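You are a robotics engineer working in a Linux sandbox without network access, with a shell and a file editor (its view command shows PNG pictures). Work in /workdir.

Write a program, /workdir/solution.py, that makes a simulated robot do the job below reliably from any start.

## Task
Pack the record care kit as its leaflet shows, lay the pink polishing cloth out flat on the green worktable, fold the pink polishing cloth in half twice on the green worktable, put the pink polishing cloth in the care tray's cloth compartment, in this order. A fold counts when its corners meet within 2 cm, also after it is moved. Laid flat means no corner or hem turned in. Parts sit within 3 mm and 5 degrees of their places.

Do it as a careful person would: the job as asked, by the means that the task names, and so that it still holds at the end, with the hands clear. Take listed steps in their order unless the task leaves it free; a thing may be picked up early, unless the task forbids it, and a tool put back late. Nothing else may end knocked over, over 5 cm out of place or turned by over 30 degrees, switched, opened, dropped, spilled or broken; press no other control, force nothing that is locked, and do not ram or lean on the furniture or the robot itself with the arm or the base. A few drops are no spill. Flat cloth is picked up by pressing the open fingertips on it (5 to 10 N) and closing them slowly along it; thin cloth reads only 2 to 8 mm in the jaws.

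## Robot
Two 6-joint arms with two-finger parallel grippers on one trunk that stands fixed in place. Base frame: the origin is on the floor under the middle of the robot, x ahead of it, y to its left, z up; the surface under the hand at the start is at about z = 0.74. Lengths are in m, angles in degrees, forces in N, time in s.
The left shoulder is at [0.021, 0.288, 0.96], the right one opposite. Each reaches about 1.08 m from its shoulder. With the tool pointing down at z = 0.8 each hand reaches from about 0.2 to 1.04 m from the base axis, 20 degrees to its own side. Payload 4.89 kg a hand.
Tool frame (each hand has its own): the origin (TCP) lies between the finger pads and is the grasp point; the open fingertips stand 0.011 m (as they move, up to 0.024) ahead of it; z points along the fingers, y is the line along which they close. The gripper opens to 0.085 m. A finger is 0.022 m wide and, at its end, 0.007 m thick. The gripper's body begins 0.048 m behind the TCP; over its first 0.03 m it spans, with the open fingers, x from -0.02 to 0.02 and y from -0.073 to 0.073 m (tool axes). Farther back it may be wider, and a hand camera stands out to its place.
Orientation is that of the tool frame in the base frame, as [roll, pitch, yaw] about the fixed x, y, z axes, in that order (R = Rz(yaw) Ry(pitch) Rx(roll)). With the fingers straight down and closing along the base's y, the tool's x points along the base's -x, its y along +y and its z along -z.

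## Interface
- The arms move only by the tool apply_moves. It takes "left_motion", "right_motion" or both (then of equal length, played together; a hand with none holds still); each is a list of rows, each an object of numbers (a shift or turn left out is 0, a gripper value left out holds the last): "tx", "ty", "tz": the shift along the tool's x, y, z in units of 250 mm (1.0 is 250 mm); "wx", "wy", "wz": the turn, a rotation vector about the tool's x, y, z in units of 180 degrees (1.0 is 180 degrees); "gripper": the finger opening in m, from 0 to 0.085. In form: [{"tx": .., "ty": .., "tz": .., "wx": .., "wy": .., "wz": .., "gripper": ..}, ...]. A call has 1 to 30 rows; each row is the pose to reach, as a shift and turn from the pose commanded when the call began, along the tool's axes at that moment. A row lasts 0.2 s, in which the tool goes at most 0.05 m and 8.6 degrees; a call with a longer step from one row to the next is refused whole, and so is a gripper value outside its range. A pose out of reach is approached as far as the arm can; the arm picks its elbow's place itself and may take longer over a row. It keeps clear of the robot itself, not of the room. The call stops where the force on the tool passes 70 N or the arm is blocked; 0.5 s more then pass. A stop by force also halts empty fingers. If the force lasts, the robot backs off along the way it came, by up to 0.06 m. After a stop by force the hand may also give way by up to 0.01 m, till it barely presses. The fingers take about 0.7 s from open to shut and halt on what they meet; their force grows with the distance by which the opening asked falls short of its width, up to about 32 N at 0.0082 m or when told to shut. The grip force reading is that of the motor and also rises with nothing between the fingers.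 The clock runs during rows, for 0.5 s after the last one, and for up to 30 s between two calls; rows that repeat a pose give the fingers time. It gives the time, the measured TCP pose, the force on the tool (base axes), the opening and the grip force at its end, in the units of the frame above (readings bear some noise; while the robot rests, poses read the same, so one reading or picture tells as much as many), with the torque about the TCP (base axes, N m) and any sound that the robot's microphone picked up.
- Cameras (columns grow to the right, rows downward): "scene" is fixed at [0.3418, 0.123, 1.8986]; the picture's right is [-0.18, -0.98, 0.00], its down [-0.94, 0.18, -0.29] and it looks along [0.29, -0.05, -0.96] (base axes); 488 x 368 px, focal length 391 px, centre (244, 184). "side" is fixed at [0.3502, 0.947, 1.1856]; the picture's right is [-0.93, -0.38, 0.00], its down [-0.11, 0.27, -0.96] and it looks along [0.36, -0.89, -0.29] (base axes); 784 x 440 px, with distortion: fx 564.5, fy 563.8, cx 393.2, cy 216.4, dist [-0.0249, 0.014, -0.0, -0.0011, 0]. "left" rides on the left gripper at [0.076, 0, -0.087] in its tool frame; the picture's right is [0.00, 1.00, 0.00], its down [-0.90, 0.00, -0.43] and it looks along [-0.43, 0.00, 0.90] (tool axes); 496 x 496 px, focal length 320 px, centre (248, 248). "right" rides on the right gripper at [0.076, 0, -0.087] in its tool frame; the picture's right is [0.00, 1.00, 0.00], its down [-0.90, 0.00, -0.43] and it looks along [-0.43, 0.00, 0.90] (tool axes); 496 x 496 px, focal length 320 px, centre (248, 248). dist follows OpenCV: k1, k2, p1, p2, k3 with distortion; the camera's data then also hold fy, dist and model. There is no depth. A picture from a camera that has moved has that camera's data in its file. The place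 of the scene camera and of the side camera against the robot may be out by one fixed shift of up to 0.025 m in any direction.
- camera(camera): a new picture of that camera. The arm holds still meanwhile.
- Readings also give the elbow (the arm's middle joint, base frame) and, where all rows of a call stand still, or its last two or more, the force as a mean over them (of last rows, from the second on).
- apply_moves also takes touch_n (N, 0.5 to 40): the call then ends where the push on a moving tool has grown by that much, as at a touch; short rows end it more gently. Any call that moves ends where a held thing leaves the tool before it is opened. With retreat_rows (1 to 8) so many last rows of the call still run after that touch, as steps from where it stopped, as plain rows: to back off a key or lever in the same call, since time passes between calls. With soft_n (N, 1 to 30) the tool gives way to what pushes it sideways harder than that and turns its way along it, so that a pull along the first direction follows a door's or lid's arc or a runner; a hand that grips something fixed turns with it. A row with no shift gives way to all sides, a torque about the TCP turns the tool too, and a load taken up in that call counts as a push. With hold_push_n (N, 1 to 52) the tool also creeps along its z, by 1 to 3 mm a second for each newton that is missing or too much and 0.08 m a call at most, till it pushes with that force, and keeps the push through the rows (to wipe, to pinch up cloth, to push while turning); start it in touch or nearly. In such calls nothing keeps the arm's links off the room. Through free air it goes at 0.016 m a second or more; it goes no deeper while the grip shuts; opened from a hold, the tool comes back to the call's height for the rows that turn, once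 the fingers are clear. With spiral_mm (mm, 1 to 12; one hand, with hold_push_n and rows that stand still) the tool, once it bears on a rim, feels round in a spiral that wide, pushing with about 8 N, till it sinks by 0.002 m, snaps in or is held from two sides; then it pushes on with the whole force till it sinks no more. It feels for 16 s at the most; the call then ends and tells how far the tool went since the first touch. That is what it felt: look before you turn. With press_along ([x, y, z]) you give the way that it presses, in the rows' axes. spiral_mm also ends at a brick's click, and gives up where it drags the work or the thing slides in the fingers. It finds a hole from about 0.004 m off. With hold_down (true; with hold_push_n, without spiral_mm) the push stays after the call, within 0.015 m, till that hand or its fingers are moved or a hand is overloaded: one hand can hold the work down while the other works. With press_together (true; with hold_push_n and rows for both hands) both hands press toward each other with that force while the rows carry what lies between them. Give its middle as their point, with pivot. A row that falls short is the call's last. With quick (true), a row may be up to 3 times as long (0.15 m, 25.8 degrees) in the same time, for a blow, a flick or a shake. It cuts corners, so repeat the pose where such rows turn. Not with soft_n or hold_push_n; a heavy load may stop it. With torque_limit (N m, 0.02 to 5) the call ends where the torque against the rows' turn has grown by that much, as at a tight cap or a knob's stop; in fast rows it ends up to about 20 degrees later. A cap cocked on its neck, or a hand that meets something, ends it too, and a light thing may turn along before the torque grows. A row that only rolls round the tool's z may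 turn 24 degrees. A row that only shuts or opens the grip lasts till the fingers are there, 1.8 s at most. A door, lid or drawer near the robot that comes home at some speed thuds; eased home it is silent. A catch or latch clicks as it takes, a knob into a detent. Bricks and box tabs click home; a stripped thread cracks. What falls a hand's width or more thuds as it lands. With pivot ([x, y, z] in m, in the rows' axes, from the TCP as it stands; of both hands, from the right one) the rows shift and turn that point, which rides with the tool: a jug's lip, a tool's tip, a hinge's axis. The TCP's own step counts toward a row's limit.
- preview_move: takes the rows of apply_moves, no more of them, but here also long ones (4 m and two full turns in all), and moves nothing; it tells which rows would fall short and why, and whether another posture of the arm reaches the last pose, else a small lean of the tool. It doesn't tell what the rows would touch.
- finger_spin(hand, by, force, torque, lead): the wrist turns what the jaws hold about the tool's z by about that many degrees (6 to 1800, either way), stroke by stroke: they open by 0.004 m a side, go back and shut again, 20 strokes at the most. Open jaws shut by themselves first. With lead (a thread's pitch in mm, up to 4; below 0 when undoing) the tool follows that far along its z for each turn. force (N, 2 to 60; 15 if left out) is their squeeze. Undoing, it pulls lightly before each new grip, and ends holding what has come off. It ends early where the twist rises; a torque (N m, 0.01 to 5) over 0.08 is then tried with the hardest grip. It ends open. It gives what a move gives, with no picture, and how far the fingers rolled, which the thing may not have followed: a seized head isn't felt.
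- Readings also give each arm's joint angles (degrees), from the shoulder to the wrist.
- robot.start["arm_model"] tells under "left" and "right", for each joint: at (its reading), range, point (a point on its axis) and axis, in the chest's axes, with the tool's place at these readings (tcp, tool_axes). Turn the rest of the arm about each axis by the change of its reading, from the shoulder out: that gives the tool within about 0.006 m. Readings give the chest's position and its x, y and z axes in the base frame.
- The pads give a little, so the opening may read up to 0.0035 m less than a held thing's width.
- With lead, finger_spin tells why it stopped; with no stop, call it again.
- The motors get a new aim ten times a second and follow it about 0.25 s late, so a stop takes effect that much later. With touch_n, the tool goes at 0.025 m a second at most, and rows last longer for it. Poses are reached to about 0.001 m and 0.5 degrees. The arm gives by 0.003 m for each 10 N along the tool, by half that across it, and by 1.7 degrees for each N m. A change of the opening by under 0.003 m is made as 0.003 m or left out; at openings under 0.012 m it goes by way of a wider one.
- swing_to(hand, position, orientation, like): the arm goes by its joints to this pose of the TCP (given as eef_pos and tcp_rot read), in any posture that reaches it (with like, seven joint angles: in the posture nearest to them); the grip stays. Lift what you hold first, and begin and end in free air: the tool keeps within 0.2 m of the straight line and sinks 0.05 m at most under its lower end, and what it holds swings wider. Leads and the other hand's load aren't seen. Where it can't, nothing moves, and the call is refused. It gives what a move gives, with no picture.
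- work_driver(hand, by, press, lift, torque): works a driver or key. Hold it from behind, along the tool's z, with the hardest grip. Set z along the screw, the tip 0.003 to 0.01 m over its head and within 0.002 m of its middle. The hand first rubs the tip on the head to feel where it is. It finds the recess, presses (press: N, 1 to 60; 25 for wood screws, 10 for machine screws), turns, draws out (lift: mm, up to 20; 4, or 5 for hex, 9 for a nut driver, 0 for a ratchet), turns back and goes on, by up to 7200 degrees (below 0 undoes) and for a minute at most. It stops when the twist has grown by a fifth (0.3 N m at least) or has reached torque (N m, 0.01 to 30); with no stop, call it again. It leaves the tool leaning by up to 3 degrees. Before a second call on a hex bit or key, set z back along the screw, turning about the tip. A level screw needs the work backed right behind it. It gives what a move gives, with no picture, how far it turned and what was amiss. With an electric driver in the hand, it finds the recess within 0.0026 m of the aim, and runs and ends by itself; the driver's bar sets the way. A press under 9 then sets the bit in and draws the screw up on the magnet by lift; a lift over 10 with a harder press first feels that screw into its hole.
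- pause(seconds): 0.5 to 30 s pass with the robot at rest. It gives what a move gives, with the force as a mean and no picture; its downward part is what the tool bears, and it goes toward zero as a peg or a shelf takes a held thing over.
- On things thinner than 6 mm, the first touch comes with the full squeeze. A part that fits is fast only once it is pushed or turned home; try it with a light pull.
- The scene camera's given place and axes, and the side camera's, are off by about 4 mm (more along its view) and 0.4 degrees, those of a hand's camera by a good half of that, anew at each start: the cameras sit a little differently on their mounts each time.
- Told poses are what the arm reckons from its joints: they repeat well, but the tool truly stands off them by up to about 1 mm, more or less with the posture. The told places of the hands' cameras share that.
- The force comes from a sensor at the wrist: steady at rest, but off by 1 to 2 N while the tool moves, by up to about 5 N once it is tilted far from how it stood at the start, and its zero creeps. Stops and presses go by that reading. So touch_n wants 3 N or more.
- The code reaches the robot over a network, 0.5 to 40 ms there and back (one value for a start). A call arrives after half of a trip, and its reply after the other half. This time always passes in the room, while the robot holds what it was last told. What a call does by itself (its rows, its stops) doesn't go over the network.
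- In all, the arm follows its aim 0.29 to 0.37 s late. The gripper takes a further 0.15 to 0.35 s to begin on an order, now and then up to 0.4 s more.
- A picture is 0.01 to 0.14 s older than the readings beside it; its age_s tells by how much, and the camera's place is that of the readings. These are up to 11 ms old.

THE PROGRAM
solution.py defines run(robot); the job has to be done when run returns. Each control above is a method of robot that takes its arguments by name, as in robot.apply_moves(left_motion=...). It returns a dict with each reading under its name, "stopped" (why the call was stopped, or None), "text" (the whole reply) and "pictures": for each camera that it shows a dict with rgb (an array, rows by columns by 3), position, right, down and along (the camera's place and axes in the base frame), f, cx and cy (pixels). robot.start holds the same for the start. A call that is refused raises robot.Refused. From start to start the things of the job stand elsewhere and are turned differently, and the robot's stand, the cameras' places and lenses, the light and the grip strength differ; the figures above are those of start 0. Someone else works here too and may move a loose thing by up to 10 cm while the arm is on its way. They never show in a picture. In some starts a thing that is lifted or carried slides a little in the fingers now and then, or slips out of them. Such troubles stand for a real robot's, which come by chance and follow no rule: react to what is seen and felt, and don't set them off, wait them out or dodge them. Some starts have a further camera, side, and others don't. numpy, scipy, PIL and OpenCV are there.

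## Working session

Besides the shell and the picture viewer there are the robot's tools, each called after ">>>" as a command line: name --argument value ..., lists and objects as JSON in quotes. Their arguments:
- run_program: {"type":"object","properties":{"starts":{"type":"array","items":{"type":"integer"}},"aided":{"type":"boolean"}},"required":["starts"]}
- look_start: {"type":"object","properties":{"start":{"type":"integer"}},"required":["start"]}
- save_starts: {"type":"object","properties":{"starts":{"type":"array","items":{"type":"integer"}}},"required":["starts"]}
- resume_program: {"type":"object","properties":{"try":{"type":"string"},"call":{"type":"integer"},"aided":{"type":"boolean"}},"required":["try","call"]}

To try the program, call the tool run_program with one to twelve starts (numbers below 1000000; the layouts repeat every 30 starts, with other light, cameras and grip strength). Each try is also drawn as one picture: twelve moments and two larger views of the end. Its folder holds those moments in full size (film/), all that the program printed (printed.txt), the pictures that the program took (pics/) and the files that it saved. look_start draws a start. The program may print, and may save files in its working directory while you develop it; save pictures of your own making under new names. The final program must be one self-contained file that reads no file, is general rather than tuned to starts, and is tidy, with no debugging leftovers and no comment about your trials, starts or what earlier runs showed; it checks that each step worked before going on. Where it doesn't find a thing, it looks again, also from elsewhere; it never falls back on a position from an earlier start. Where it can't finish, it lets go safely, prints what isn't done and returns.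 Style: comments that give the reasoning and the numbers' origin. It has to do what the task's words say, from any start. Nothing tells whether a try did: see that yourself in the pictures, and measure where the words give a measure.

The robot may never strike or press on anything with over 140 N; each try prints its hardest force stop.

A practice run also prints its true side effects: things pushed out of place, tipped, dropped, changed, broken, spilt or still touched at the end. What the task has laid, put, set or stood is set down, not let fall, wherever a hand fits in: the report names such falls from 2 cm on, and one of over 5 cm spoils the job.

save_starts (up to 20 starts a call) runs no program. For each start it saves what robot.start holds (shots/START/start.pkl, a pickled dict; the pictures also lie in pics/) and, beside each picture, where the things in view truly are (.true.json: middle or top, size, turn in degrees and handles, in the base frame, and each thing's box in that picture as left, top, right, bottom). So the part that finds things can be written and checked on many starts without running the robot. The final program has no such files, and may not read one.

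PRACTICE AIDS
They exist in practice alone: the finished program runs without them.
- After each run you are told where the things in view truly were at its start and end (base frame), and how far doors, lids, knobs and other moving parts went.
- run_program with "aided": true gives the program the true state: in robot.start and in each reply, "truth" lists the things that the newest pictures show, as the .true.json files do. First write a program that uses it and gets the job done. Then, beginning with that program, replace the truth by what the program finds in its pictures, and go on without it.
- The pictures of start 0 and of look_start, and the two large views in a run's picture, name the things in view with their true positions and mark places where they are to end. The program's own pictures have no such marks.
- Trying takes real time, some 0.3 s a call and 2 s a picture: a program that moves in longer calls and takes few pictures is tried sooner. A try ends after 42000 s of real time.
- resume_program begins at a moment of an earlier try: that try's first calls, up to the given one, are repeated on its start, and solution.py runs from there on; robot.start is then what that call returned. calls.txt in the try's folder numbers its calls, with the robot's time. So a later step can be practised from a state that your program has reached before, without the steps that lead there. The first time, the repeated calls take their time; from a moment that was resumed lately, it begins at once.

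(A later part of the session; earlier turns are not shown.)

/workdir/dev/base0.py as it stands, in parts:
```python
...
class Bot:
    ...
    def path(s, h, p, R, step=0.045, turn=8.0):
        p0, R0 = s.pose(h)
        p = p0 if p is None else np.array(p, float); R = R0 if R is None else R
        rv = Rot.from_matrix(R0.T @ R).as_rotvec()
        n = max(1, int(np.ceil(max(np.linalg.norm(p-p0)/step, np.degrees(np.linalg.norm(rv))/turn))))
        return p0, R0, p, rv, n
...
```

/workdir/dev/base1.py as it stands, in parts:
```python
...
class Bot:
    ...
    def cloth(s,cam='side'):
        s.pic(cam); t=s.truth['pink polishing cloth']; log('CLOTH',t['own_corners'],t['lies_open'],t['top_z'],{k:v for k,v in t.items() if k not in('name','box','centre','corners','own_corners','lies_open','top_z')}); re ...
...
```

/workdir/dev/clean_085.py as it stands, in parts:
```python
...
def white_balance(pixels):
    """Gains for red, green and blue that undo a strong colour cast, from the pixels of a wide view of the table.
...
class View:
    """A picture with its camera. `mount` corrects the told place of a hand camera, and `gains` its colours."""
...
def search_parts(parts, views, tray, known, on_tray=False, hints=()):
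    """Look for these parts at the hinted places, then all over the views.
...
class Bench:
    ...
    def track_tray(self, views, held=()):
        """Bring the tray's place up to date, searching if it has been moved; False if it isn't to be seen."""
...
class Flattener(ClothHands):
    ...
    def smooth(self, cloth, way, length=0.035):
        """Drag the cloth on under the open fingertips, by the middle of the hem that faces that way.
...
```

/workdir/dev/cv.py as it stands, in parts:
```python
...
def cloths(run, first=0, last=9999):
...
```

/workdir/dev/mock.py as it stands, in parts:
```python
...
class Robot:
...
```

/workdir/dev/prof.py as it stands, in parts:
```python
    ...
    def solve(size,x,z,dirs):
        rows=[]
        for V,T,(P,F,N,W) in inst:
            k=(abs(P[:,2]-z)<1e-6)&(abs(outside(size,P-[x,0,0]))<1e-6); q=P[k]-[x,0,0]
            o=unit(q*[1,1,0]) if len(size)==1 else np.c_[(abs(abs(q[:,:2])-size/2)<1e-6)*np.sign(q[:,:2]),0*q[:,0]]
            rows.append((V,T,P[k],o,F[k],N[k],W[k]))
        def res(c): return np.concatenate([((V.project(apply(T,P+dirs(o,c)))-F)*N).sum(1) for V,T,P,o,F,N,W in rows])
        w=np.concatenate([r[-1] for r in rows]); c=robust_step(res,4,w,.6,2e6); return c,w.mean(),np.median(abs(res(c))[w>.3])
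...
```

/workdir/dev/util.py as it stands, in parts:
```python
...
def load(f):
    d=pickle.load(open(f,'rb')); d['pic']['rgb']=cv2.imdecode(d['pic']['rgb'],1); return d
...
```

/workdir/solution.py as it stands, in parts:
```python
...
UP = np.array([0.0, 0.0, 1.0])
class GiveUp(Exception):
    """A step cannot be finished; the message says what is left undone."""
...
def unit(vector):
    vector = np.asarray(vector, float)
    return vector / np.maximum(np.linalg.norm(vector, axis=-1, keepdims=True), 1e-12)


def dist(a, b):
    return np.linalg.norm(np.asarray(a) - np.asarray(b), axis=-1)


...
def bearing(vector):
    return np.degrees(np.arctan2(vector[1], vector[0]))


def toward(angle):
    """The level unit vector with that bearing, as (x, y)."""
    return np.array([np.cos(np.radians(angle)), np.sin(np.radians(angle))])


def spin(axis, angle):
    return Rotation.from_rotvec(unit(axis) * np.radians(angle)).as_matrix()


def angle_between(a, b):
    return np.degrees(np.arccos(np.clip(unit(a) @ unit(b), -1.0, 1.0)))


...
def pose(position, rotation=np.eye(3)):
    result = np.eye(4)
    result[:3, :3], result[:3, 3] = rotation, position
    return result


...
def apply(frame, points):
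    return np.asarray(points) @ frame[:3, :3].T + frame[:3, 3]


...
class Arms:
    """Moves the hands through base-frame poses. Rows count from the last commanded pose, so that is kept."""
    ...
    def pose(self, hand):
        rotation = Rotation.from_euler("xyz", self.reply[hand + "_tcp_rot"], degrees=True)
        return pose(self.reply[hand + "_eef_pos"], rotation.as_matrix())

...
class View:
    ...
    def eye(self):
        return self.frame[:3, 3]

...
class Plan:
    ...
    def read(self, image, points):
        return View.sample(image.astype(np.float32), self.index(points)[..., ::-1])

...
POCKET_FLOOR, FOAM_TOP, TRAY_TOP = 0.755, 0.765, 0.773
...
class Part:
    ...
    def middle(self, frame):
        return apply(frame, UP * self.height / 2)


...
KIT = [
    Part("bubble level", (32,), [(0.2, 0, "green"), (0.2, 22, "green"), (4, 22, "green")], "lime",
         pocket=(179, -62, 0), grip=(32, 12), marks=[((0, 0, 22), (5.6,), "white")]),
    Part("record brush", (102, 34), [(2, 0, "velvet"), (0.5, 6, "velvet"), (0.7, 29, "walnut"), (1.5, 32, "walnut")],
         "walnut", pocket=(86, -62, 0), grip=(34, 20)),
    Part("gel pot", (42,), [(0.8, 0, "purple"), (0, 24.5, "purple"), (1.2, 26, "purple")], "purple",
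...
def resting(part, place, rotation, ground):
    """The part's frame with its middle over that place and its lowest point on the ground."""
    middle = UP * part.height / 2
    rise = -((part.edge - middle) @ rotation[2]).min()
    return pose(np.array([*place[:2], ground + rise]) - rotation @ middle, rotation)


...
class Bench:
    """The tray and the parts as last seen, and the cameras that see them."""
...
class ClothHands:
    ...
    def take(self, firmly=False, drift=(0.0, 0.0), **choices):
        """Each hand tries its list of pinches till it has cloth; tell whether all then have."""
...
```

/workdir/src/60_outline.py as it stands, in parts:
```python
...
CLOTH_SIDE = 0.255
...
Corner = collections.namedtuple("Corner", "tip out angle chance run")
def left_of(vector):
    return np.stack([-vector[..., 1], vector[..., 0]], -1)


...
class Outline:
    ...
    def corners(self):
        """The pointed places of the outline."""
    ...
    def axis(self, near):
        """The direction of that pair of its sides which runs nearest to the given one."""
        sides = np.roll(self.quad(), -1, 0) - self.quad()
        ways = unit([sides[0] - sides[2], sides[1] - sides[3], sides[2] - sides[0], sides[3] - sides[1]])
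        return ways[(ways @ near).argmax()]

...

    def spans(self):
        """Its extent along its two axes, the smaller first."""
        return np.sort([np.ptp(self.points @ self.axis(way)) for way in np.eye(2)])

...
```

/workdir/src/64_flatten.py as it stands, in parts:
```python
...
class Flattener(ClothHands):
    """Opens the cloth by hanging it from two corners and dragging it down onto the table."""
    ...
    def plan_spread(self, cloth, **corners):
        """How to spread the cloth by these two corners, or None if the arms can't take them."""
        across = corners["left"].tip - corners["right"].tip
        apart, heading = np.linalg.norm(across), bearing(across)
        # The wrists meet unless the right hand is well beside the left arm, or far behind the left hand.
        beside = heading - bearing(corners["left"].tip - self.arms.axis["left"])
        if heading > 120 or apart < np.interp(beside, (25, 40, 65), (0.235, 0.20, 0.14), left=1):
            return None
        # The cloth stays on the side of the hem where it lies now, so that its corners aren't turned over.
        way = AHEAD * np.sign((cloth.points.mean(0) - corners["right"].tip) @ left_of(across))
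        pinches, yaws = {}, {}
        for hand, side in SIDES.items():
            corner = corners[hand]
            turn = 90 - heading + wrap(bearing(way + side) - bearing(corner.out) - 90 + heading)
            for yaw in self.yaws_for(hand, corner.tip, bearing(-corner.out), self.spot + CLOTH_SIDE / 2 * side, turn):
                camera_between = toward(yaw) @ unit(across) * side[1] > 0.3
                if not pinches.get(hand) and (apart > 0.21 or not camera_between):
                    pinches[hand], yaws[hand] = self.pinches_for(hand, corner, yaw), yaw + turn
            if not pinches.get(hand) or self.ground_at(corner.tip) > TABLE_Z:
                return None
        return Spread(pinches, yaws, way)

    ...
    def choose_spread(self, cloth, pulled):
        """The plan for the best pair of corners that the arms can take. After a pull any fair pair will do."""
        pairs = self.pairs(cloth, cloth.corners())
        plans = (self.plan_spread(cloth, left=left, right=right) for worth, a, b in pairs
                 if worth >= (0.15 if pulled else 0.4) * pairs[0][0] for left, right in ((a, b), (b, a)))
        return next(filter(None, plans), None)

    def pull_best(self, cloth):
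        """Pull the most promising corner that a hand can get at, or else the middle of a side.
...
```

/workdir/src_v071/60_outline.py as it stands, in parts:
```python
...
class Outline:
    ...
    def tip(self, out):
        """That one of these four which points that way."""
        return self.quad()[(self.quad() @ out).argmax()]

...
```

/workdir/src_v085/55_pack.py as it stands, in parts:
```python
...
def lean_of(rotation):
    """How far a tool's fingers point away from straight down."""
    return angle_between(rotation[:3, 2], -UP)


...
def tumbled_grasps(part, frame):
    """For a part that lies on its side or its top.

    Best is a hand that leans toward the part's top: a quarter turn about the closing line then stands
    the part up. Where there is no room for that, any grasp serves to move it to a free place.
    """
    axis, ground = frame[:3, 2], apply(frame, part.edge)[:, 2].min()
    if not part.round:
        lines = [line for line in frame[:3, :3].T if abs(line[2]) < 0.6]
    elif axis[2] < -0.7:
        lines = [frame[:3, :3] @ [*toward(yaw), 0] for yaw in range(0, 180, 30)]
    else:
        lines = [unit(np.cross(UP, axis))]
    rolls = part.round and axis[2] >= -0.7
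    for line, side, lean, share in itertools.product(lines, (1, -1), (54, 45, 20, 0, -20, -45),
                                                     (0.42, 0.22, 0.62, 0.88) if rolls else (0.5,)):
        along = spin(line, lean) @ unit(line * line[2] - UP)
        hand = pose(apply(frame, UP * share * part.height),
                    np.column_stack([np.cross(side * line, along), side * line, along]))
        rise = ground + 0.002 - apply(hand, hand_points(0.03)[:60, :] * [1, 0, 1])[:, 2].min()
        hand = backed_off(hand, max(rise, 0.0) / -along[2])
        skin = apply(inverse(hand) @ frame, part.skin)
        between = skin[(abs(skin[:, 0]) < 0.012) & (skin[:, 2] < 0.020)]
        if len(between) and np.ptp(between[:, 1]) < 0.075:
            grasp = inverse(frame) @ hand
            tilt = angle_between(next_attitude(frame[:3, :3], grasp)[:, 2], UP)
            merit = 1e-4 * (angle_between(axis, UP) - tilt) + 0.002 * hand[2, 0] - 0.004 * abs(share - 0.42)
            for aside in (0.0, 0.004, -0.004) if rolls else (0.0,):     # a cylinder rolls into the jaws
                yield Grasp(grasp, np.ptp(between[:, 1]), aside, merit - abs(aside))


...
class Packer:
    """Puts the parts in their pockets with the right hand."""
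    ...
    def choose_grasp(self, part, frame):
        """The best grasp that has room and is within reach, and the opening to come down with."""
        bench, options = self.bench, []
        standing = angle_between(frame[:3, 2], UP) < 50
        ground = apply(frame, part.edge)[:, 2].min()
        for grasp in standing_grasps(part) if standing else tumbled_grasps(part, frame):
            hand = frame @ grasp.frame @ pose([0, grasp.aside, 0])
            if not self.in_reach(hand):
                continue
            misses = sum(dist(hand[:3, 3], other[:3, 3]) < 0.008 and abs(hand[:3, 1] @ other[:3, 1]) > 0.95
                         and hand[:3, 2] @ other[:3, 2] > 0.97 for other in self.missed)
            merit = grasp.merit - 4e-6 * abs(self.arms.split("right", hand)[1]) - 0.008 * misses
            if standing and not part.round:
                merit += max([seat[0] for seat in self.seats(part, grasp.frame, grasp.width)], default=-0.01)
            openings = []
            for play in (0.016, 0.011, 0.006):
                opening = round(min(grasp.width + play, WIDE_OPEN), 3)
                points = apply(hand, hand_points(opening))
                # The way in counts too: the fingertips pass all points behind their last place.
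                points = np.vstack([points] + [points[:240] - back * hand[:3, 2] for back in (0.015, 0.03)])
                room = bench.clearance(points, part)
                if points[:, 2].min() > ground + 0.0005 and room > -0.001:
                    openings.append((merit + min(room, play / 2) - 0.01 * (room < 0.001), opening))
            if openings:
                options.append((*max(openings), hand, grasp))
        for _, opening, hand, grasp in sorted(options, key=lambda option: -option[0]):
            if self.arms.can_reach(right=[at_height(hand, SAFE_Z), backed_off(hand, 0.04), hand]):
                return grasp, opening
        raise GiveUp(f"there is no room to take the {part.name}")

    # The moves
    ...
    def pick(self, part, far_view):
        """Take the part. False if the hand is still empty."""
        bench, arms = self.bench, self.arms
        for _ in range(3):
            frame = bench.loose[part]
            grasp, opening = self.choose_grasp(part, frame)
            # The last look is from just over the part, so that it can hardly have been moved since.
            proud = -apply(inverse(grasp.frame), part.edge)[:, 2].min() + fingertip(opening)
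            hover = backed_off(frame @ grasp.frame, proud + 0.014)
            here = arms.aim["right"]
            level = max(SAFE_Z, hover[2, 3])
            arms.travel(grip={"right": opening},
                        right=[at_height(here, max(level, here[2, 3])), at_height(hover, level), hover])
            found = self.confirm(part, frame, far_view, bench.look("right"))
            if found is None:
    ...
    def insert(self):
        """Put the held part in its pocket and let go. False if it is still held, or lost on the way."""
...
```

```bash
cd /workdir; for s in 856 916 1036 976 857 1039; do echo "== $s"; grep -a "^R\|^> \|CRASH\|DONE\|GIVEUP" runs/086_start$s/log.txt | cut -c1-170 | sed 's/R CLOTH//' | grep -v "^> pull\|^> draw"; done; for s in 856 916 1036 976; do echo "== $s"; grep -a -A11 "UNTUCK" runs/086_start$s/log.txt | cut -c1-250 | grep -v quick | head -26; done
```

```text
== 856
 852,467,1 892,392,1 991,352,2 856,367,1 open 0.28 top 61 d 85 107 136 100 x 180 44 share 0.28 real 151
 538,330,1 767,246,1 674,21,1 529,126,1 open 0.83 top 23 d 244 243 179 204 x 338 267 share 0.81 real 249
> smooth [0. 1.],0.06606
 556,398,1 786,307,1 703,71,1 522,176,1 open 0.94 top 16 d 247 250 209 225 x 359 295 share 0.92 tuck [502. 165.] 18 real 293
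> smooth [1. 0.],0.06046
 603,378,1 838,286,1 755,48,1 553,161,1 open 0.98 top 12 d 252 252 231 223 x 363 311 share 0.97 tuck [538. 150.] 18 real 326
> smooth [0. 1.],0.04254
 614,415,1 850,322,1 766,85,1 565,191,1 open 0.98 top 12 d 254 251 227 229 x 363 314 share 0.97 tuck [552. 182.] 18 real 362
R UNTUCK 8.0
 603,390,1 832,295,1 726,69,1 521,178,1 open 0.96 top 10 d 248 250 232 227 x 344 332 share 0.94 tuck [506. 174.] 20 real 433
R UNTUCK 2.5
 658,418,1 889,318,1 775,92,1 572,204,1 open 0.96 top 10 d 252 253 232 231 x 346 337 share 0.94 tuck [560. 203.] 14 real 482
> smooth [1. 0.],0.04819
 698,403,1 929,301,1 815,75,1 610,191,1 open 0.97 top 10 d 253 253 236 230 x 348 337 share 0.96 tuck [596. 189.] 12 real 517
> smooth [0. 1.],0.04903
 718,441,1 950,340,1 836,113,1 633,224,1 open 0.97 top 10 d 253 254 231 233 x 349 338 share 0.96 tuck [621. 221.] 14 real 551
> spread {left,right},{left,right},[-1. -0.]
 467,303,1 706,337,1 733,82,1 492,92,1 open 0.95 top 16 d 241 256 241 212 x 346 325 share 0.94 tuck [487.  78.] 16 real 724
GIVEUP dev time
== 916
 852,467,1 892,393,1 991,353,2 855,368,1 open 0.28 top 61 d 84 107 137 99 x 180 45 share 0.28 real 145
 590,305,1 730,280,1 668,36,1 518,106,1 open 0.7 top 41 d 142 252 166 212 x 280 274 share 0.70 real 226
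> smooth [0. 1.],0.05511
 603,357,1 742,332,1 696,84,1 510,147,2 open 0.77 top 39 d 141 252 196 230 x 288 297 share 0.77 real 265
> spread {left,right},{left,right},[1. 0.]
 547,342,1 798,339,1 788,88,1 572,104,1 open 0.95 top 17 d 251 251 217 239 x 350 326 share 0.94 tuck [563. 100.] 19 real 417
> smooth [1. 0.]
 577,348,1 831,341,1 827,85,1 594,110,1 open 1.0 top 10 d 254 256 234 239 x 363 331 share 1.00 tuck [586. 105.] 18 real 455
> smooth [0. 1.],0.03718
 577,383,1 831,373,1 821,115,1 593,142,1 open 1.0 top 12 d 254 258 230 242 x 362 332 share 0.98 tuck [590. 135.] 18 real 504
> smooth [-1. -0.],0.04094
 539,385,1 794,377,1 787,121,1 559,149,1 open 0.99 top 11 d 255 256 230 237 x 362 327 share 0.99 tuck [548. 143.] 20 real 540
R UNTUCK 2.5
 518,354,1 767,379,1 771,128,1 541,124,1 open 0.94 top 11 d 250 251 230 231 x 339 341 share 0.94 tuck [535. 116.] 17 real 597
GIVEUP dev time
== 1036
 852,467,1 892,393,1 991,353,2 855,368,1 open 0.28 top 61 d 84 107 137 99 x 180 45 share 0.28 real 142
 587,318,5 742,273,1 683,27,1 536,122,5 open 0.75 top 33 d 161 253 175 203 x 306 255 share 0.73 real 244
> smooth [0. 1.],0.05289
 597,367,5 752,321,1 700,74,1 548,149,1 open 0.78 top 18 d 162 252 169 223 x 311 267 share 0.77 real 289
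> spread {left,right},{left,right},[1. 0.]
 539,314,1 790,326,4 814,91,1 591,90,1 open 0.97 top 13 d 251 236 223 230 x 354 309 share 0.96 tuck [582.  72.] 24 real 493
> smooth [1. 0.]
 568,316,1 818,334,3 845,93,1 617,93,1 open 0.98 top 15 d 251 243 228 228 x 356 314 share 0.98 tuck [609.  77.] 24 real 531
> smooth [0. 1.],0.03908
 562,351,1 814,369,4 839,126,1 616,125,1 open 0.98 top 13 d 253 244 223 232 x 357 314 share 0.98 tuck [604. 111.] 23 real 568
> smooth [-1. -0.],0.04092
 524,348,1 775,367,4 803,126,1 579,125,1 open 0.99 top 10 d 252 243 224 230 x 357 311 share 0.98 tuck [566. 107.] 23 real 616
GIVEUP dev time
== 976
 852,467,1 892,392,1 991,352,2 856,367,1 open 0.28 top 61 d 85 107 136 100 x 180 44 share 0.28 real 142
 589,316,5 742,272,1 680,27,1 538,116,5 open 0.75 top 35 d 159 253 168 206 x 303 257 share 0.73 real 241
> smooth [0. 1.],0.05598
 598,370,4 753,324,1 700,77,1 552,146,5 open 0.78 top 19 d 162 253 163 229 x 310 269 share 0.76 real 280
> spread {left,right},{left,right},[1. 0.]
 550,343,1 795,332,1 797,81,1 569,113,1 open 0.98 top 16 d 245 251 230 231 x 360 315 share 0.97 tuck [559.  98.] 23 real 455
> smooth [1. 0.]
 575,336,1 829,333,1 831,79,1 599,109,1 open 1.0 top 17 d 254 254 234 228 x 363 321 share 0.99 tuck [590.  94.] 22 real 495
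> smooth [0. 1.],0.03766
 573,371,1 827,368,1 828,113,1 602,138,1 open 1.0 top 13 d 254 255 227 235 x 363 322 share 0.99 tuck [592. 123.] 21 real 534
> smooth [-1. -0.],0.03588
 538,371,1 794,370,1 797,117,1 569,144,1 open 1.0 top 12 d 256 253 230 229 x 363 319 share 1.00 tuck [555. 127.] 22 real 570
R UNTUCK 4.0
 585,410,1 840,416,2 831,160,1 610,186,1 open 0.97 top 13 d 255 256 223 225 x 351 325 share 0.97 tuck [596. 175.] 16 real 625
GIVEUP dev time
== 857
 565,453,1 573,364,1 639,249,1 477,326,1 open 0.33 top 63 d 89 133 179 155 x 217 103 share 0.32 real 108
 481,303,2 506,259,1 607,205,1 461,62,1 open 0.35 top 39 d 51 115 204 242 x 160 202 share 0.33 real 204
> spread {left,right},{left,right},[1. 0.]
 498,38,1 527,290,1 762,277,5 738,54,1 open 0.92 top 19 d 254 235 224 241 x 356 317 share 0.92 tuck [525. 284.] 10 real 336
> smooth [1. 0.]
 520,41,1 545,291,1 794,278,7 762,53,1 open 0.98 top 12 d 251 249 227 242 x 362 322 share 0.97 tuck [767.  40.] 13 real 372
> smooth [0. 1.],0.0412
 526,75,1 550,328,1 799,314,7 766,80,1 open 0.99 top 9 d 254 249 236 240 x 363 329 share 0.98 tuck [771.  71.] 11 real 414
> smooth [-1. -0.],0.03953
 489,76,1 515,329,1 764,312,8 737,83,1 open 0.99 top 12 d 254 250 231 248 x 362 331 share 0.98 tuck [741.  73.] 10 real 450
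> spread {left,right},{left,right},[-1. -0.]
 440,24,14 433,270,2 682,288,6 685,35,1 open 0.95 top 21 d 246 250 253 246 x 358 345 share 0.94 tuck [683.  37.] 9 real 571
> smooth [-1. -0.]
 416,16,5 397,269,1 648,294,7 669,44,1 open 1.0 top 10 d 254 252 251 255 x 362 353 share 0.99 tuck [667.  45.] 7 real 600
GIVEUP dev time
== 1039
 735,582,4 722,470,1 798,374,3 633,437,1 open 0.32 top 53 d 113 122 177 177 x 217 95 share 0.31 real 57
 535,448,1 710,471,1 788,345,1 620,209,1 open 0.66 top 34 d 177 148 216 254 x 273 277 share 0.65 real 136
> spread {left,right},{left,right},[-1. -0.]
 867,410,19 919,417,1 900,174,1 854,200,21 open 0.35 top 44 d 55 244 56 210 x 239 227 share 0.35 real 257
 624,210,18 754,404,1 905,197,1 799,164,1 open 0.55 top 37 d 234 256 111 182 x 282 244 share 0.54 real 336
> spread {left,right},{left,right},[-1. -0.]
 863,185,16 909,411,12 937,413,2 890,183,11 open 0.26 top 67 d 231 30 235 28 x 240 229 share 0.25 real 462
 631,165,20 750,308,1 863,334,6 812,141,1 open 0.49 top 42 d 187 116 200 184 x 287 178 share 0.49 real 536
> spread {left,right},{left,right},[-1. -0.]
 850,187,15 927,363,12 930,430,6 879,198,6 open 0.29 top 43 d 192 67 238 32 x 256 172 share 0.27 real 644
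GIVEUP dev time
== 856
R UNTUCK 8.0
 [123] apply 4  real 2/370 t 177.7  ('l', [0.8049, 0.3169, 0.7939], [180.0, 0.1, 117.9], [-0.2, -0.2, 0.2], 0.0201) ('r', [0.561, 0.1877, 0.7933], [-180.0, 0.2, 117.8], [-0.1, 0.0, -0.1], 0.0)
 [124] apply 4  real 4/374 t 179.1  ('l', [0.8051, 0.3167, 0.7666], [180.0, 0.1, 117.9], [0.0, -0.2, 0.4], 0.0201) ('r', [0.5608, 0.1877, 0.767], [-180.0, 0.2, 117.8], [-0.1, 0.0, 0.3], 0.0)
 [125] apply 3  real 5/379 t 180.3  ('r', [0.561, 0.1879, 0.7659], [179.9, 0.2, 117.8], [-0.7, -0.7, 4.4], 0.0)
 [126] apply 3  real 6/385 t 181.5  ('r', [0.5611, 0.188, 0.7658], [-180.0, 0.2, 117.8], [-1.4, -1.3, 6.3], 0.0)
 [127] apply 3  real 6/390 t 182.7  ('l', [0.8057, 0.3169, 0.7658], [179.7, 0.1, 118.0], [-1.9, 0.7, 16.1], 0.0204)
 [128] apply 3  real 5/396 t 183.9  ('l', [0.8061, 0.317, 0.7656], [179.7, 0.1, 118.0], [-2.5, 1.8, 21.3], 0.0204)
 [129] apply 3  real 7/403 t 185.1  ('l', [0.8062, 0.3171, 0.7656], [179.7, 0.0, 118.0], [-3.4, 1.9, 25.3], 0.0204)
 [130] apply 9  real 17/420 t 188.1  ('l', [0.8583, 0.3427, 0.7654], [-179.4, 0.3, 117.8], [-12.1, -5.4, 26.9], 0.0207)
 [131] apply 2  real 4/424 t 189.1 stopped in row 2 (left hand): the held thing left the tool; the commanded pose is now the measured one ('l', [0.8582, 0.3422, 0.796], [-179.4, 0.3, 117.8], [-0.4, 0.4, 0.0], 0.0189) ('r', [0.562, 0.1883, 0.797], [17
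--
R UNTUCK 2.5
 [140] apply 4  real 2/441 t 200.4  ('l', [0.7776, 0.3105, 0.7944], [-179.8, -0.2, 115.7], [-0.4, 0.4, 0.4], 0.0189) ('r', [0.5155, 0.1812, 0.794], [180.0, 0.0, 115.9], [0.0, -0.2, 0.0], 0.0)
 [141] apply 4  real 5/446 t 201.8  ('l', [0.7775, 0.3095, 0.7665], [179.8, 0.2, 116.2], [0.1, 0.4, 0.9], 0.0189) ('r', [0.5161, 0.1817, 0.7667], [180.0, 0.0, 115.9], [0.1, -0.5, 0.7], 0.0)
 [142] apply 3  real 6/452 t 203.0  ('l', [0.7779, 0.3096, 0.7659], [179.8, 0.2, 116.2], [-3.8, 0.4, 13.8], 0.0189)
 [143] apply 3  real 5/457 t 204.2  ('l', [0.7782, 0.3096, 0.7659], [179.9, 0.2, 116.2], [-4.6, 0.6, 16.7], 0.0192)
 [144] apply 3  real 5/462 t 205.4  ('l', [0.7784, 0.3096, 0.7658], [179.9, 0.3, 116.2], [-5.4, 0.4, 19.0], 0.0192)
 [145] apply 10  real 11/473 t 208.0  ('l', [0.8364, 0.337, 0.7659], [-180.0, 0.4, 116.2], [-4.4, -1.3, 19.5], 0.0192)
 [146] apply 2  real 3/476 t 209.0  ('l', [0.8364, 0.3371, 0.7957], [179.8, 0.2, 116.2], [-0.1, -0.8, 0.0], 0.0189) ('r', [0.5157, 0.1815, 0.7964], [180.0, 0.0, 115.9], [-0.1, -0.2, -0.3], 0.0)
 [147] apply 2  real 1/477 t 210.0  ('l', [0.8365, 0.3369, 0.8889], [179.8, 0.2, 116.2], [-0.3, 0.5, 0.1], 0.0189) ('r', [0.516, 0.1817, 0.8901], [180.0, 0.0, 115.9], [0.4, 0.0, -0.4], 0.0)
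== 916
R UNTUCK 2.5
 [152] apply 4  real 2/547 t 234.4  ('l', [0.7695, 0.3425, 0.7943], [179.9, 0.0, 132.1], [-0.3, 0.2, 0.5], 0.0196) ('r', [0.5567, 0.1504, 0.7935], [180.0, 0.2, 132.2], [0.0, -0.1, 0.3], 0.0)
 [153] apply 4  real 5/553 t 235.9  ('l', [0.7698, 0.3421, 0.7669], [179.9, 0.0, 132.1], [-0.1, 0.0, 0.1], 0.0196) ('r', [0.5569, 0.1504, 0.7668], [179.9, 0.2, 132.2], [-0.6, 0.0, 0.4], 0.0)
 [154] apply 3  real 5/558 t 237.1  ('r', [0.557, 0.1504, 0.7664], [180.0, 0.2, 132.2], [-0.1, 0.2, 0.9], 0.0)
 [155] apply 3  real 6/564 t 238.4  ('l', [0.7701, 0.3423, 0.7653], [179.8, 0.1, 132.1], [-2.8, 0.0, 10.8], 0.02)
 [156] apply 3  real 5/569 t 239.7  ('l', [0.7702, 0.3424, 0.7652], [179.8, 0.3, 132.1], [-3.4, -0.1, 18.1], 0.0203)
 [157] apply 10  real 19/588 t 243.5  ('l', [0.8161, 0.3819, 0.765], [-179.2, 0.1, 131.7], [-9.9, -8.8, 19.4], 0.0229)
 [158] apply 2  real 3/591 t 244.3 stopped in row 2 (left hand): the held thing left the tool; the commanded pose is now the measured one ('l', [0.8159, 0.3819, 0.7937], [-179.2, 0.1, 131.8], [-0.3, 0.1, -1.0], 0.0196) ('r', [0.5583, 0.1519, 0.7967],
 [159] apply 3  real 1/593 t 245.6  ('l', [0.8158, 0.382, 0.8908], [-179.2, 0.1, 131.8], [-0.6, -0.2, -0.6], 0.0196) ('r', [0.5582, 0.1517, 0.8898], [179.7, 0.0, 131.9], [-0.3, 0.1, -0.5], 0.0)
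== 1036
== 976
R UNTUCK 4.0
 [158] apply 4  real 2/575 t 244.2  ('l', [0.7604, 0.3415, 0.7937], [-179.8, -0.2, 136.1], [0.3, -0.1, 0.1], 0.0195) ('r', [0.5651, 0.137, 0.7937], [-179.8, -0.1, 136.0], [0.1, -0.4, 1.0], 0.0)
 [159] apply 4  real 4/579 t 245.7  ('l', [0.7606, 0.3412, 0.7669], [-179.8, -0.1, 136.1], [0.2, 0.3, 0.0], 0.0195) ('r', [0.5648, 0.1364, 0.7671], [-179.9, 0.2, 136.3], [-0.4, -0.4, 1.4], 0.0)
 [160] apply 3  real 5/585 t 246.9  ('r', [0.5648, 0.1364, 0.7666], [-179.9, 0.2, 136.3], [0.0, -0.5, 2.2], 0.0)
 [161] apply 3  real 4/589 t 248.1  ('l', [0.7616, 0.3418, 0.7649], [179.8, 0.0, 136.2], [-2.9, 0.7, 12.2], 0.02)
 [162] apply 3  real 5/594 t 249.4  ('l', [0.7615, 0.3417, 0.7648], [179.7, 0.0, 136.2], [-3.1, 1.6, 18.4], 0.02)
 [163] apply 3  real 5/599 t 250.6  ('l', [0.7615, 0.3417, 0.7648], [179.7, -0.1, 136.2], [-3.2, 1.8, 20.5], 0.0203)
 [164] apply 10  real 12/610 t 253.2  ('l', [0.8089, 0.3893, 0.7644], [-179.6, 0.0, 136.2], [-3.5, -4.2, 18.6], 0.0208)
 [165] apply 2  real 3/613 t 254.3  ('l', [0.8086, 0.3887, 0.7948], [-179.6, 0.0, 136.2], [0.1, -0.2, -0.2], 0.0195) ('r', [0.5641, 0.1364, 0.7964], [-179.9, 0.2, 136.3], [-0.2, -1.3, 0.3], 0.0)
 [166] apply 2  real 2/615 t 255.3  ('l', [0.8087, 0.3891, 0.89], [-179.7, 0.0, 136.2], [0.1, -0.1, -0.9], 0.0195) ('r', [0.5645, 0.1364, 0.89], [-179.9, 0.2, 136.3], [-0.2, 0.1, -0.2], 0.0)
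```

```bash
cd /workdir/dev; SPAN=.34 N=220 python cv.py 8 086_856:80-240 086_916:80-240 086_1036:80-240 086_976:80-240 >/dev/null
```

```text
(no output)
```

View /tmp/m.png

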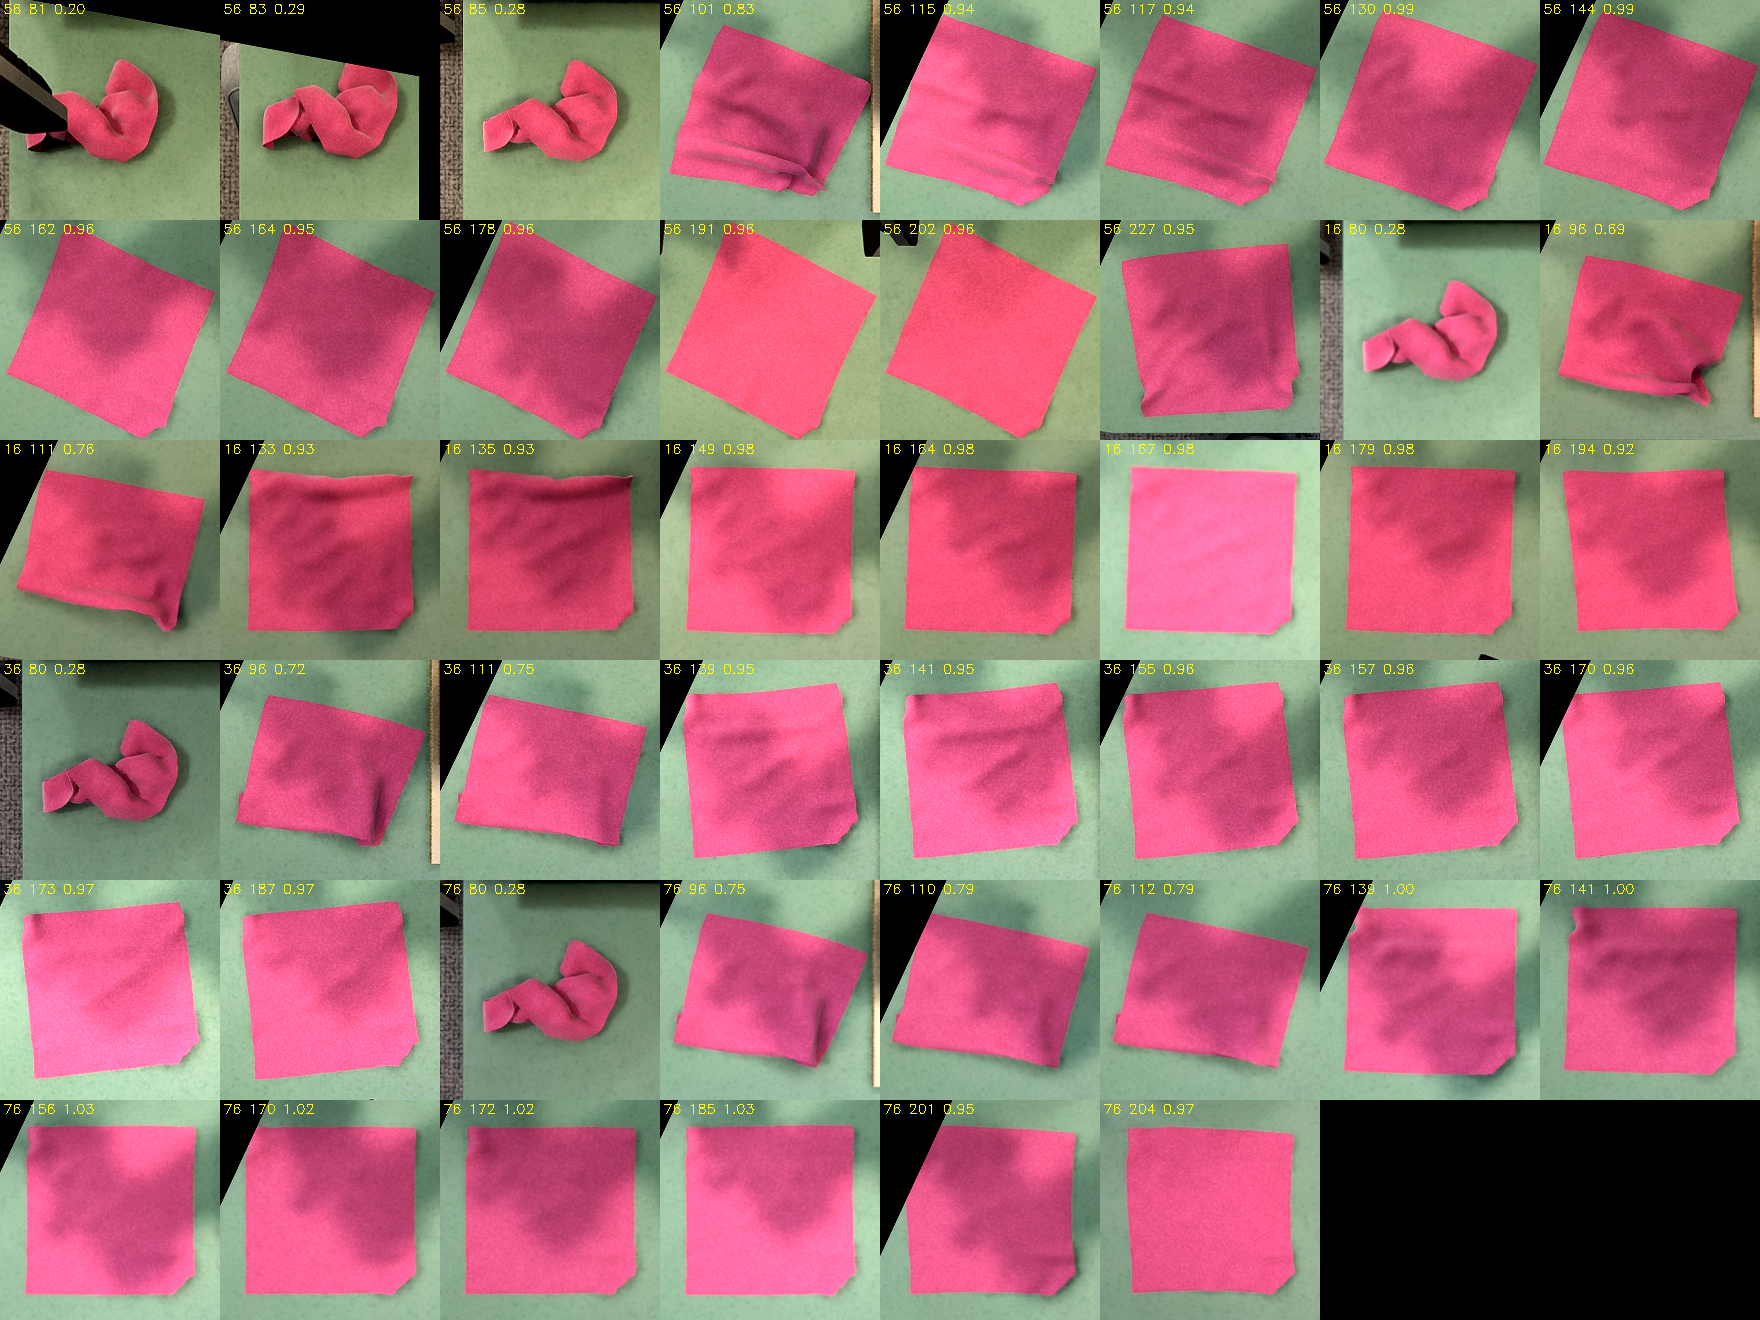

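```bash
cd /workdir; cp src_v085/64_flatten.py src_v085/60_outline.py src/; python - <<'E'
def sub(p, *pairs):
    s=open(p).read()
    for a,b in pairs:
        assert s.count(a)==1, a
        s=s.replace(a,b)
    open(p,'w').write(s)
sub('src/60_outline.py', ('''    def spans(self):
''','''    def turned_corners(self):
        """The folds of an open cloth's corners that are turned in.

        The sides' middles show where the corners belong. Blur and bowed hems take up to 11 mm off a flat one.
        """
        offsets, sides = self.points - self.middle, []
        for out in toward(bearing(self.axis(np.eye(2)[0])) + 90 * np.arange(4)).T:
            side = offsets[(offsets @ out > 0) & (abs(offsets @ left_of(out)) < 0.06)]
            slope, height = np.polyfit(side @ left_of(out), side @ out, 1)
            sides.append((out - slope * left_of(out), height))
        places = [np.linalg.solve(*zip(sides[index - 1], sides[index])) for index in range(4)]
        nearest = [dist(offsets, place).argmin() for place in places]
        return [Corner(self.points[index], unit(place), 90, 0.5, index / 1000)
                for index, place in zip(nearest, places) if (place - offsets[index]) @ unit(place) > 0.011]

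    def spans(self):
'''))
sub('src/64_flatten.py', ('''        """The plan for the best pair of corners that the arms can take. After a pull any fair pair will do."""
        pairs = self.pairs(cloth, cloth.corners())
''','''        """The plan for the best pair of corners that the arms can take. After a pull any fair pair will do.

        A turned corner may be too light to fall open as it hangs, so it has its turn in the fingers too.
        """
        turned = cloth.turned_corners() if cloth.area > 0.9 * CLOTH_SIDE ** 2 else []
        pairs = self.pairs(cloth, cloth.corners() + turned)
'''))
sub('src/55_pack.py',
('''    the part up. Where there is no room for that, any grasp serves to move it to a free place.
''','''    the part up. Where there is no room for that, any grasp serves to move it to a free place; the last
    resort is a short one, with the fingertips above the tray's walls.
'''),
('''    for line, side, lean, share in itertools.product(lines, (1, -1), (54, 45, 20, 0, -20, -45),
                                                     (0.42, 0.22, 0.62, 0.88) if rolls else (0.5,)):
''','''    stances = [(lean, 0.0) for lean in (54, 45, 20, 0, -20, -45)] + [(0, TRAY_TOP - FOAM_TOP)]
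    for line, side, (lean, wall), share in itertools.product(lines, (1, -1), stances,
                                                             (0.42, 0.22, 0.62, 0.88) if rolls else (0.5,)):
'''),
("        rise = ground + 0.002 - apply(hand,", "        rise = ground + wall + 0.002 - apply(hand,"),
("(skin[:, 2] < 0.020)]", "(skin[:, 2] < 0.020 - wall / 2)]"),
('''            merit = 1e-4 * (angle_between(axis, UP) - tilt) + 0.002 * hand[2, 0] - 0.004 * abs(share - 0.42)
''','''            merit = (1e-4 * (angle_between(axis, UP) - tilt) + 0.002 * hand[2, 0] - 0.004 * abs(share - 0.42)
                     - 0.03 * (wall > 0))
'''),
('''and the opening to come down with."""''','''and the opening to come down with; or None."""'''),
('''        raise GiveUp(f"there is no room to take the {part.name}")
''','''        return None
'''),
('''            grasp, opening = self.choose_grasp(part, frame)
''','''            choice = self.choose_grasp(part, frame)
            if choice is None:      # it may have been misjudged, and is looked at from another side
                return False
            grasp, opening = choice
'''))
E
cat src/*.py > solution.py; cp solution.py dev/clean_087.py; python dev/lint.py; cat > /tmp/sc.py <<'E'
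import sys,runpy,numpy as np
sys.path.insert(0,'/workdir/dev'); from mock import *
r=Robot(15); T={t['name']:t for t in r.truth}['record care tray']; print(T['centre'],T['yaw'])
for f in ('dev/clean_085.py','solution.py'):
    G=runpy.run_path('/workdir/'+f); globals().update({k:G[k] for k in ('pose','spin','UP','KIT','Bench','Packer','GiveUp','resting','lean_of','apply')})
    b=Bench(r); b.tray=pose([*T['centre'][:2],0],spin(UP,T['yaw'])); b.packed=list(KIT[:3]); p=Packer(b); part=KIT[3]
    for name,R in (('top',spin([1,0,0],180)),('side',spin([1,0,0],90))):
        fr=resting(part,np.array([.681,-.391,.765]),spin(UP,-80)@R,.765); b.loose={part:fr}
        try: c=p.choose_grasp(part,fr); print(f,name,part.middle(fr).round(3),c and ((fr@c[0].frame)[:3,3].round(3),round(c[0].width,3),c[1],round(lean_of(fr@c[0].frame))))
        except GiveUp as e: print(f,name,e)
E
timeout 20 python /tmp/sc.py
cat > /tmp/tc.py <<'E'
import sys; sys.path.insert(0,'/workdir/dev')
from cv import *
for run,a,b in (('085_start1039',398,413),('085_start1036',336,336),('085_start1043',234,234)):
    for n,c,V,o in cloths(run,a,b):
        t=o.turned_corners(); F=Flattener.__new__(Flattener); F.tried=[]
        print(run,n,[(c.tip.round(3),c.out.round(2)) for c in t],[(round(w,2),a.tip.round(2),b.tip.round(2)) for w,a,b in F.pairs(o,o.corners()+t)[:4]])
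E
timeout 15 python /tmp/tc.py
cat dev/clean_087.py - > solution.py <<'E'


# Practice only: end in good time before the session's deadline.
import time as _time
_play, _began = Arms.play, [_time.time()]
def _timed(self, *args, **options):
    if _began and _time.time() - _began[0] > 1690:
        _began.clear()
        raise GiveUp("the practice time is up")
    return _play(self, *args, **options)
Arms.play = _timed
E
python -c "import runpy; runpy.run_path('solution.py')"
```

```text
unused []
[0.627, -0.239, 0.761] -89.0
dev/clean_085.py top [ 0.681 -0.391  0.776] (array([ 0.696, -0.388,  0.791]), np.float64(0.066), np.float64(0.077), 45)
dev/clean_085.py side [ 0.681 -0.391  0.783] (array([ 0.672, -0.393,  0.79 ]), np.float64(0.066), np.float64(0.077), 54)
solution.py top [ 0.681 -0.391  0.776] (array([ 0.696, -0.388,  0.791]), np.float64(0.066), np.float64(0.077), 45)
solution.py side [ 0.681 -0.391  0.783] (array([ 0.672, -0.393,  0.79 ]), np.float64(0.066), np.float64(0.077), 54)
085_start1039 398 [(array([0.613, 0.386]), array([0.73, 0.68]))] [(np.float64(0.51), array([0.37, 0.42]), array([0.37, 0.15])), (np.float64(0.37), array([0.37, 0.42]), array([0.61, 0.39])), (np.float64(0.34), array([0.37, 0.15]), array([0.62, 0.14])), (np.float64(0.26), array([0.62, 0.14]), array([0.61, 0.39]))]
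085_start1039 411 [(array([0.613, 0.432]), array([0.72, 0.69]))] [(np.float64(0.29), array([0.38, 0.46]), array([0.61, 0.43])), (np.float64(0.28), array([0.63, 0.19]), array([0.61, 0.43])), (np.float64(0.28), array([0.38, 0.46]), array([0.38, 0.2 ])), (np.float64(0.25), array([0.38, 0.2 ]), array([0.63, 0.19]))]
085_start1039 413 [(array([0.612, 0.431]), array([0.72, 0.69]))] [(np.float64(0.43), array([0.38, 0.46]), array([0.38, 0.2 ])), (np.float64(0.35), array([0.38, 0.46]), array([0.61, 0.43])), (np.float64(0.23), array([0.38, 0.2 ]), array([0.63, 0.19])), (np.float64(0.2), array([0.63, 0.19]), array([0.61, 0.43]))]
085_start1036 336 [(array([0.549, 0.123]), array([-0.72, -0.7 ]))] [(np.float64(0.48), array([0.54, 0.36]), array([0.79, 0.35])), (np.float64(0.43), array([0.78, 0.1 ]), array([0.79, 0.35])), (np.float64(0.36), array([0.54, 0.36]), array([0.55, 0.12])), (np.float64(0.31), array([0.78, 0.1 ]), array([0.55, 0.12]))]
085_start1043 234 [] [(np.float64(0.61), array([0.43, 0.24]), array([0.68, 0.28])), (np.float64(0.53), array([0.73, 0.04]), array([0.68, 0.28])), (np.float64(0.47), array([0.43, 0.24]), array([ 0.48, -0.  ])), (np.float64(0.43), array([ 0.48, -0.  ]), array([0.73, 0.04]))]
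```

```bash
cd /workdir; cat > /tmp/sc.py <<'E'
import sys,runpy,json,numpy as np
from PIL import Image
sys.path.insert(0,'/workdir/dev'); from mock import *
r=Robot(15); T={t['name']:t for t in r.truth}['record care tray']
for f in ('dev/clean_085.py','dev/clean_087.py'):
    G=runpy.run_path('/workdir/'+f); globals().update({k:v for k,v in G.items() if not k.startswith('__')})
    def view(n,g=None):
        b='/workdir/runs/085_start1035/pics/%s_right'%n; p=json.load(open(b+'.json')); p['rgb']=np.array(Image.open(b+'.png').convert('RGB'))
        return View(p,opening=.085) if g is None else View(p,np.eye(4),.085,g)
    V=view('087'); V=view('095',white_balance(V.smooth[V.clear>0]))
    b=Bench(r); b.tray=pose([*T['centre'][:2],0],spin(UP,T['yaw'])); b.packed=list(KIT[:3]); p=Packer(b); part=KIT[3]
    if '085' in f:
        b.track_tray([V]); TR=b.tray; print('tray',TR[:2,3],part.size,part.height,part.grip_height)
        seen=search_parts([part],[V],b.tray,b.places(),hints=[np.array([.681,-.391])]).get(part)
    b.tray=TR
    for name,fr in [('seen',seen)]+[(n,resting(part,np.array([.681,-.391,.765]),spin(UP,-80)@R,.765)) for n,R in (('up',np.eye(3)),('top',spin([1,0,0],180)))]:
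        if fr is None: continue
        b.loose={part:fr}
        try: c=p.choose_grasp(part,fr); c=c and ((fr@c[0].frame)[:3,3].round(3),round(c[0].width,3),c[1],round(lean_of(fr@c[0].frame)))
        except GiveUp as e: c=e
        print(f,name,part.middle(fr).round(3),fr[:3,2].round(1),round(bearing(fr[:2,0])),c)
E
timeout 25 python /tmp/sc.py
```

```text
tray [ 0.62757702 -0.2436699 ] [0.066 0.036] 0.021 0.012
dev/clean_085.py up [ 0.681 -0.391  0.776] [0. 0. 1.] -80 (array([ 0.681, -0.391,  0.8  ]), np.float64(0.036), np.float64(0.052), 0)
dev/clean_085.py top [ 0.681 -0.391  0.776] [-0. -0. -1.] -80 (array([ 0.696, -0.388,  0.791]), np.float64(0.066), np.float64(0.082), 45)
dev/clean_087.py up [ 0.681 -0.391  0.776] [0. 0. 1.] -80 (array([ 0.681, -0.391,  0.8  ]), np.float64(0.036), np.float64(0.052), 0)
dev/clean_087.py top [ 0.681 -0.391  0.776] [-0. -0. -1.] -80 (array([ 0.696, -0.388,  0.791]), np.float64(0.066), np.float64(0.082), 45)
```

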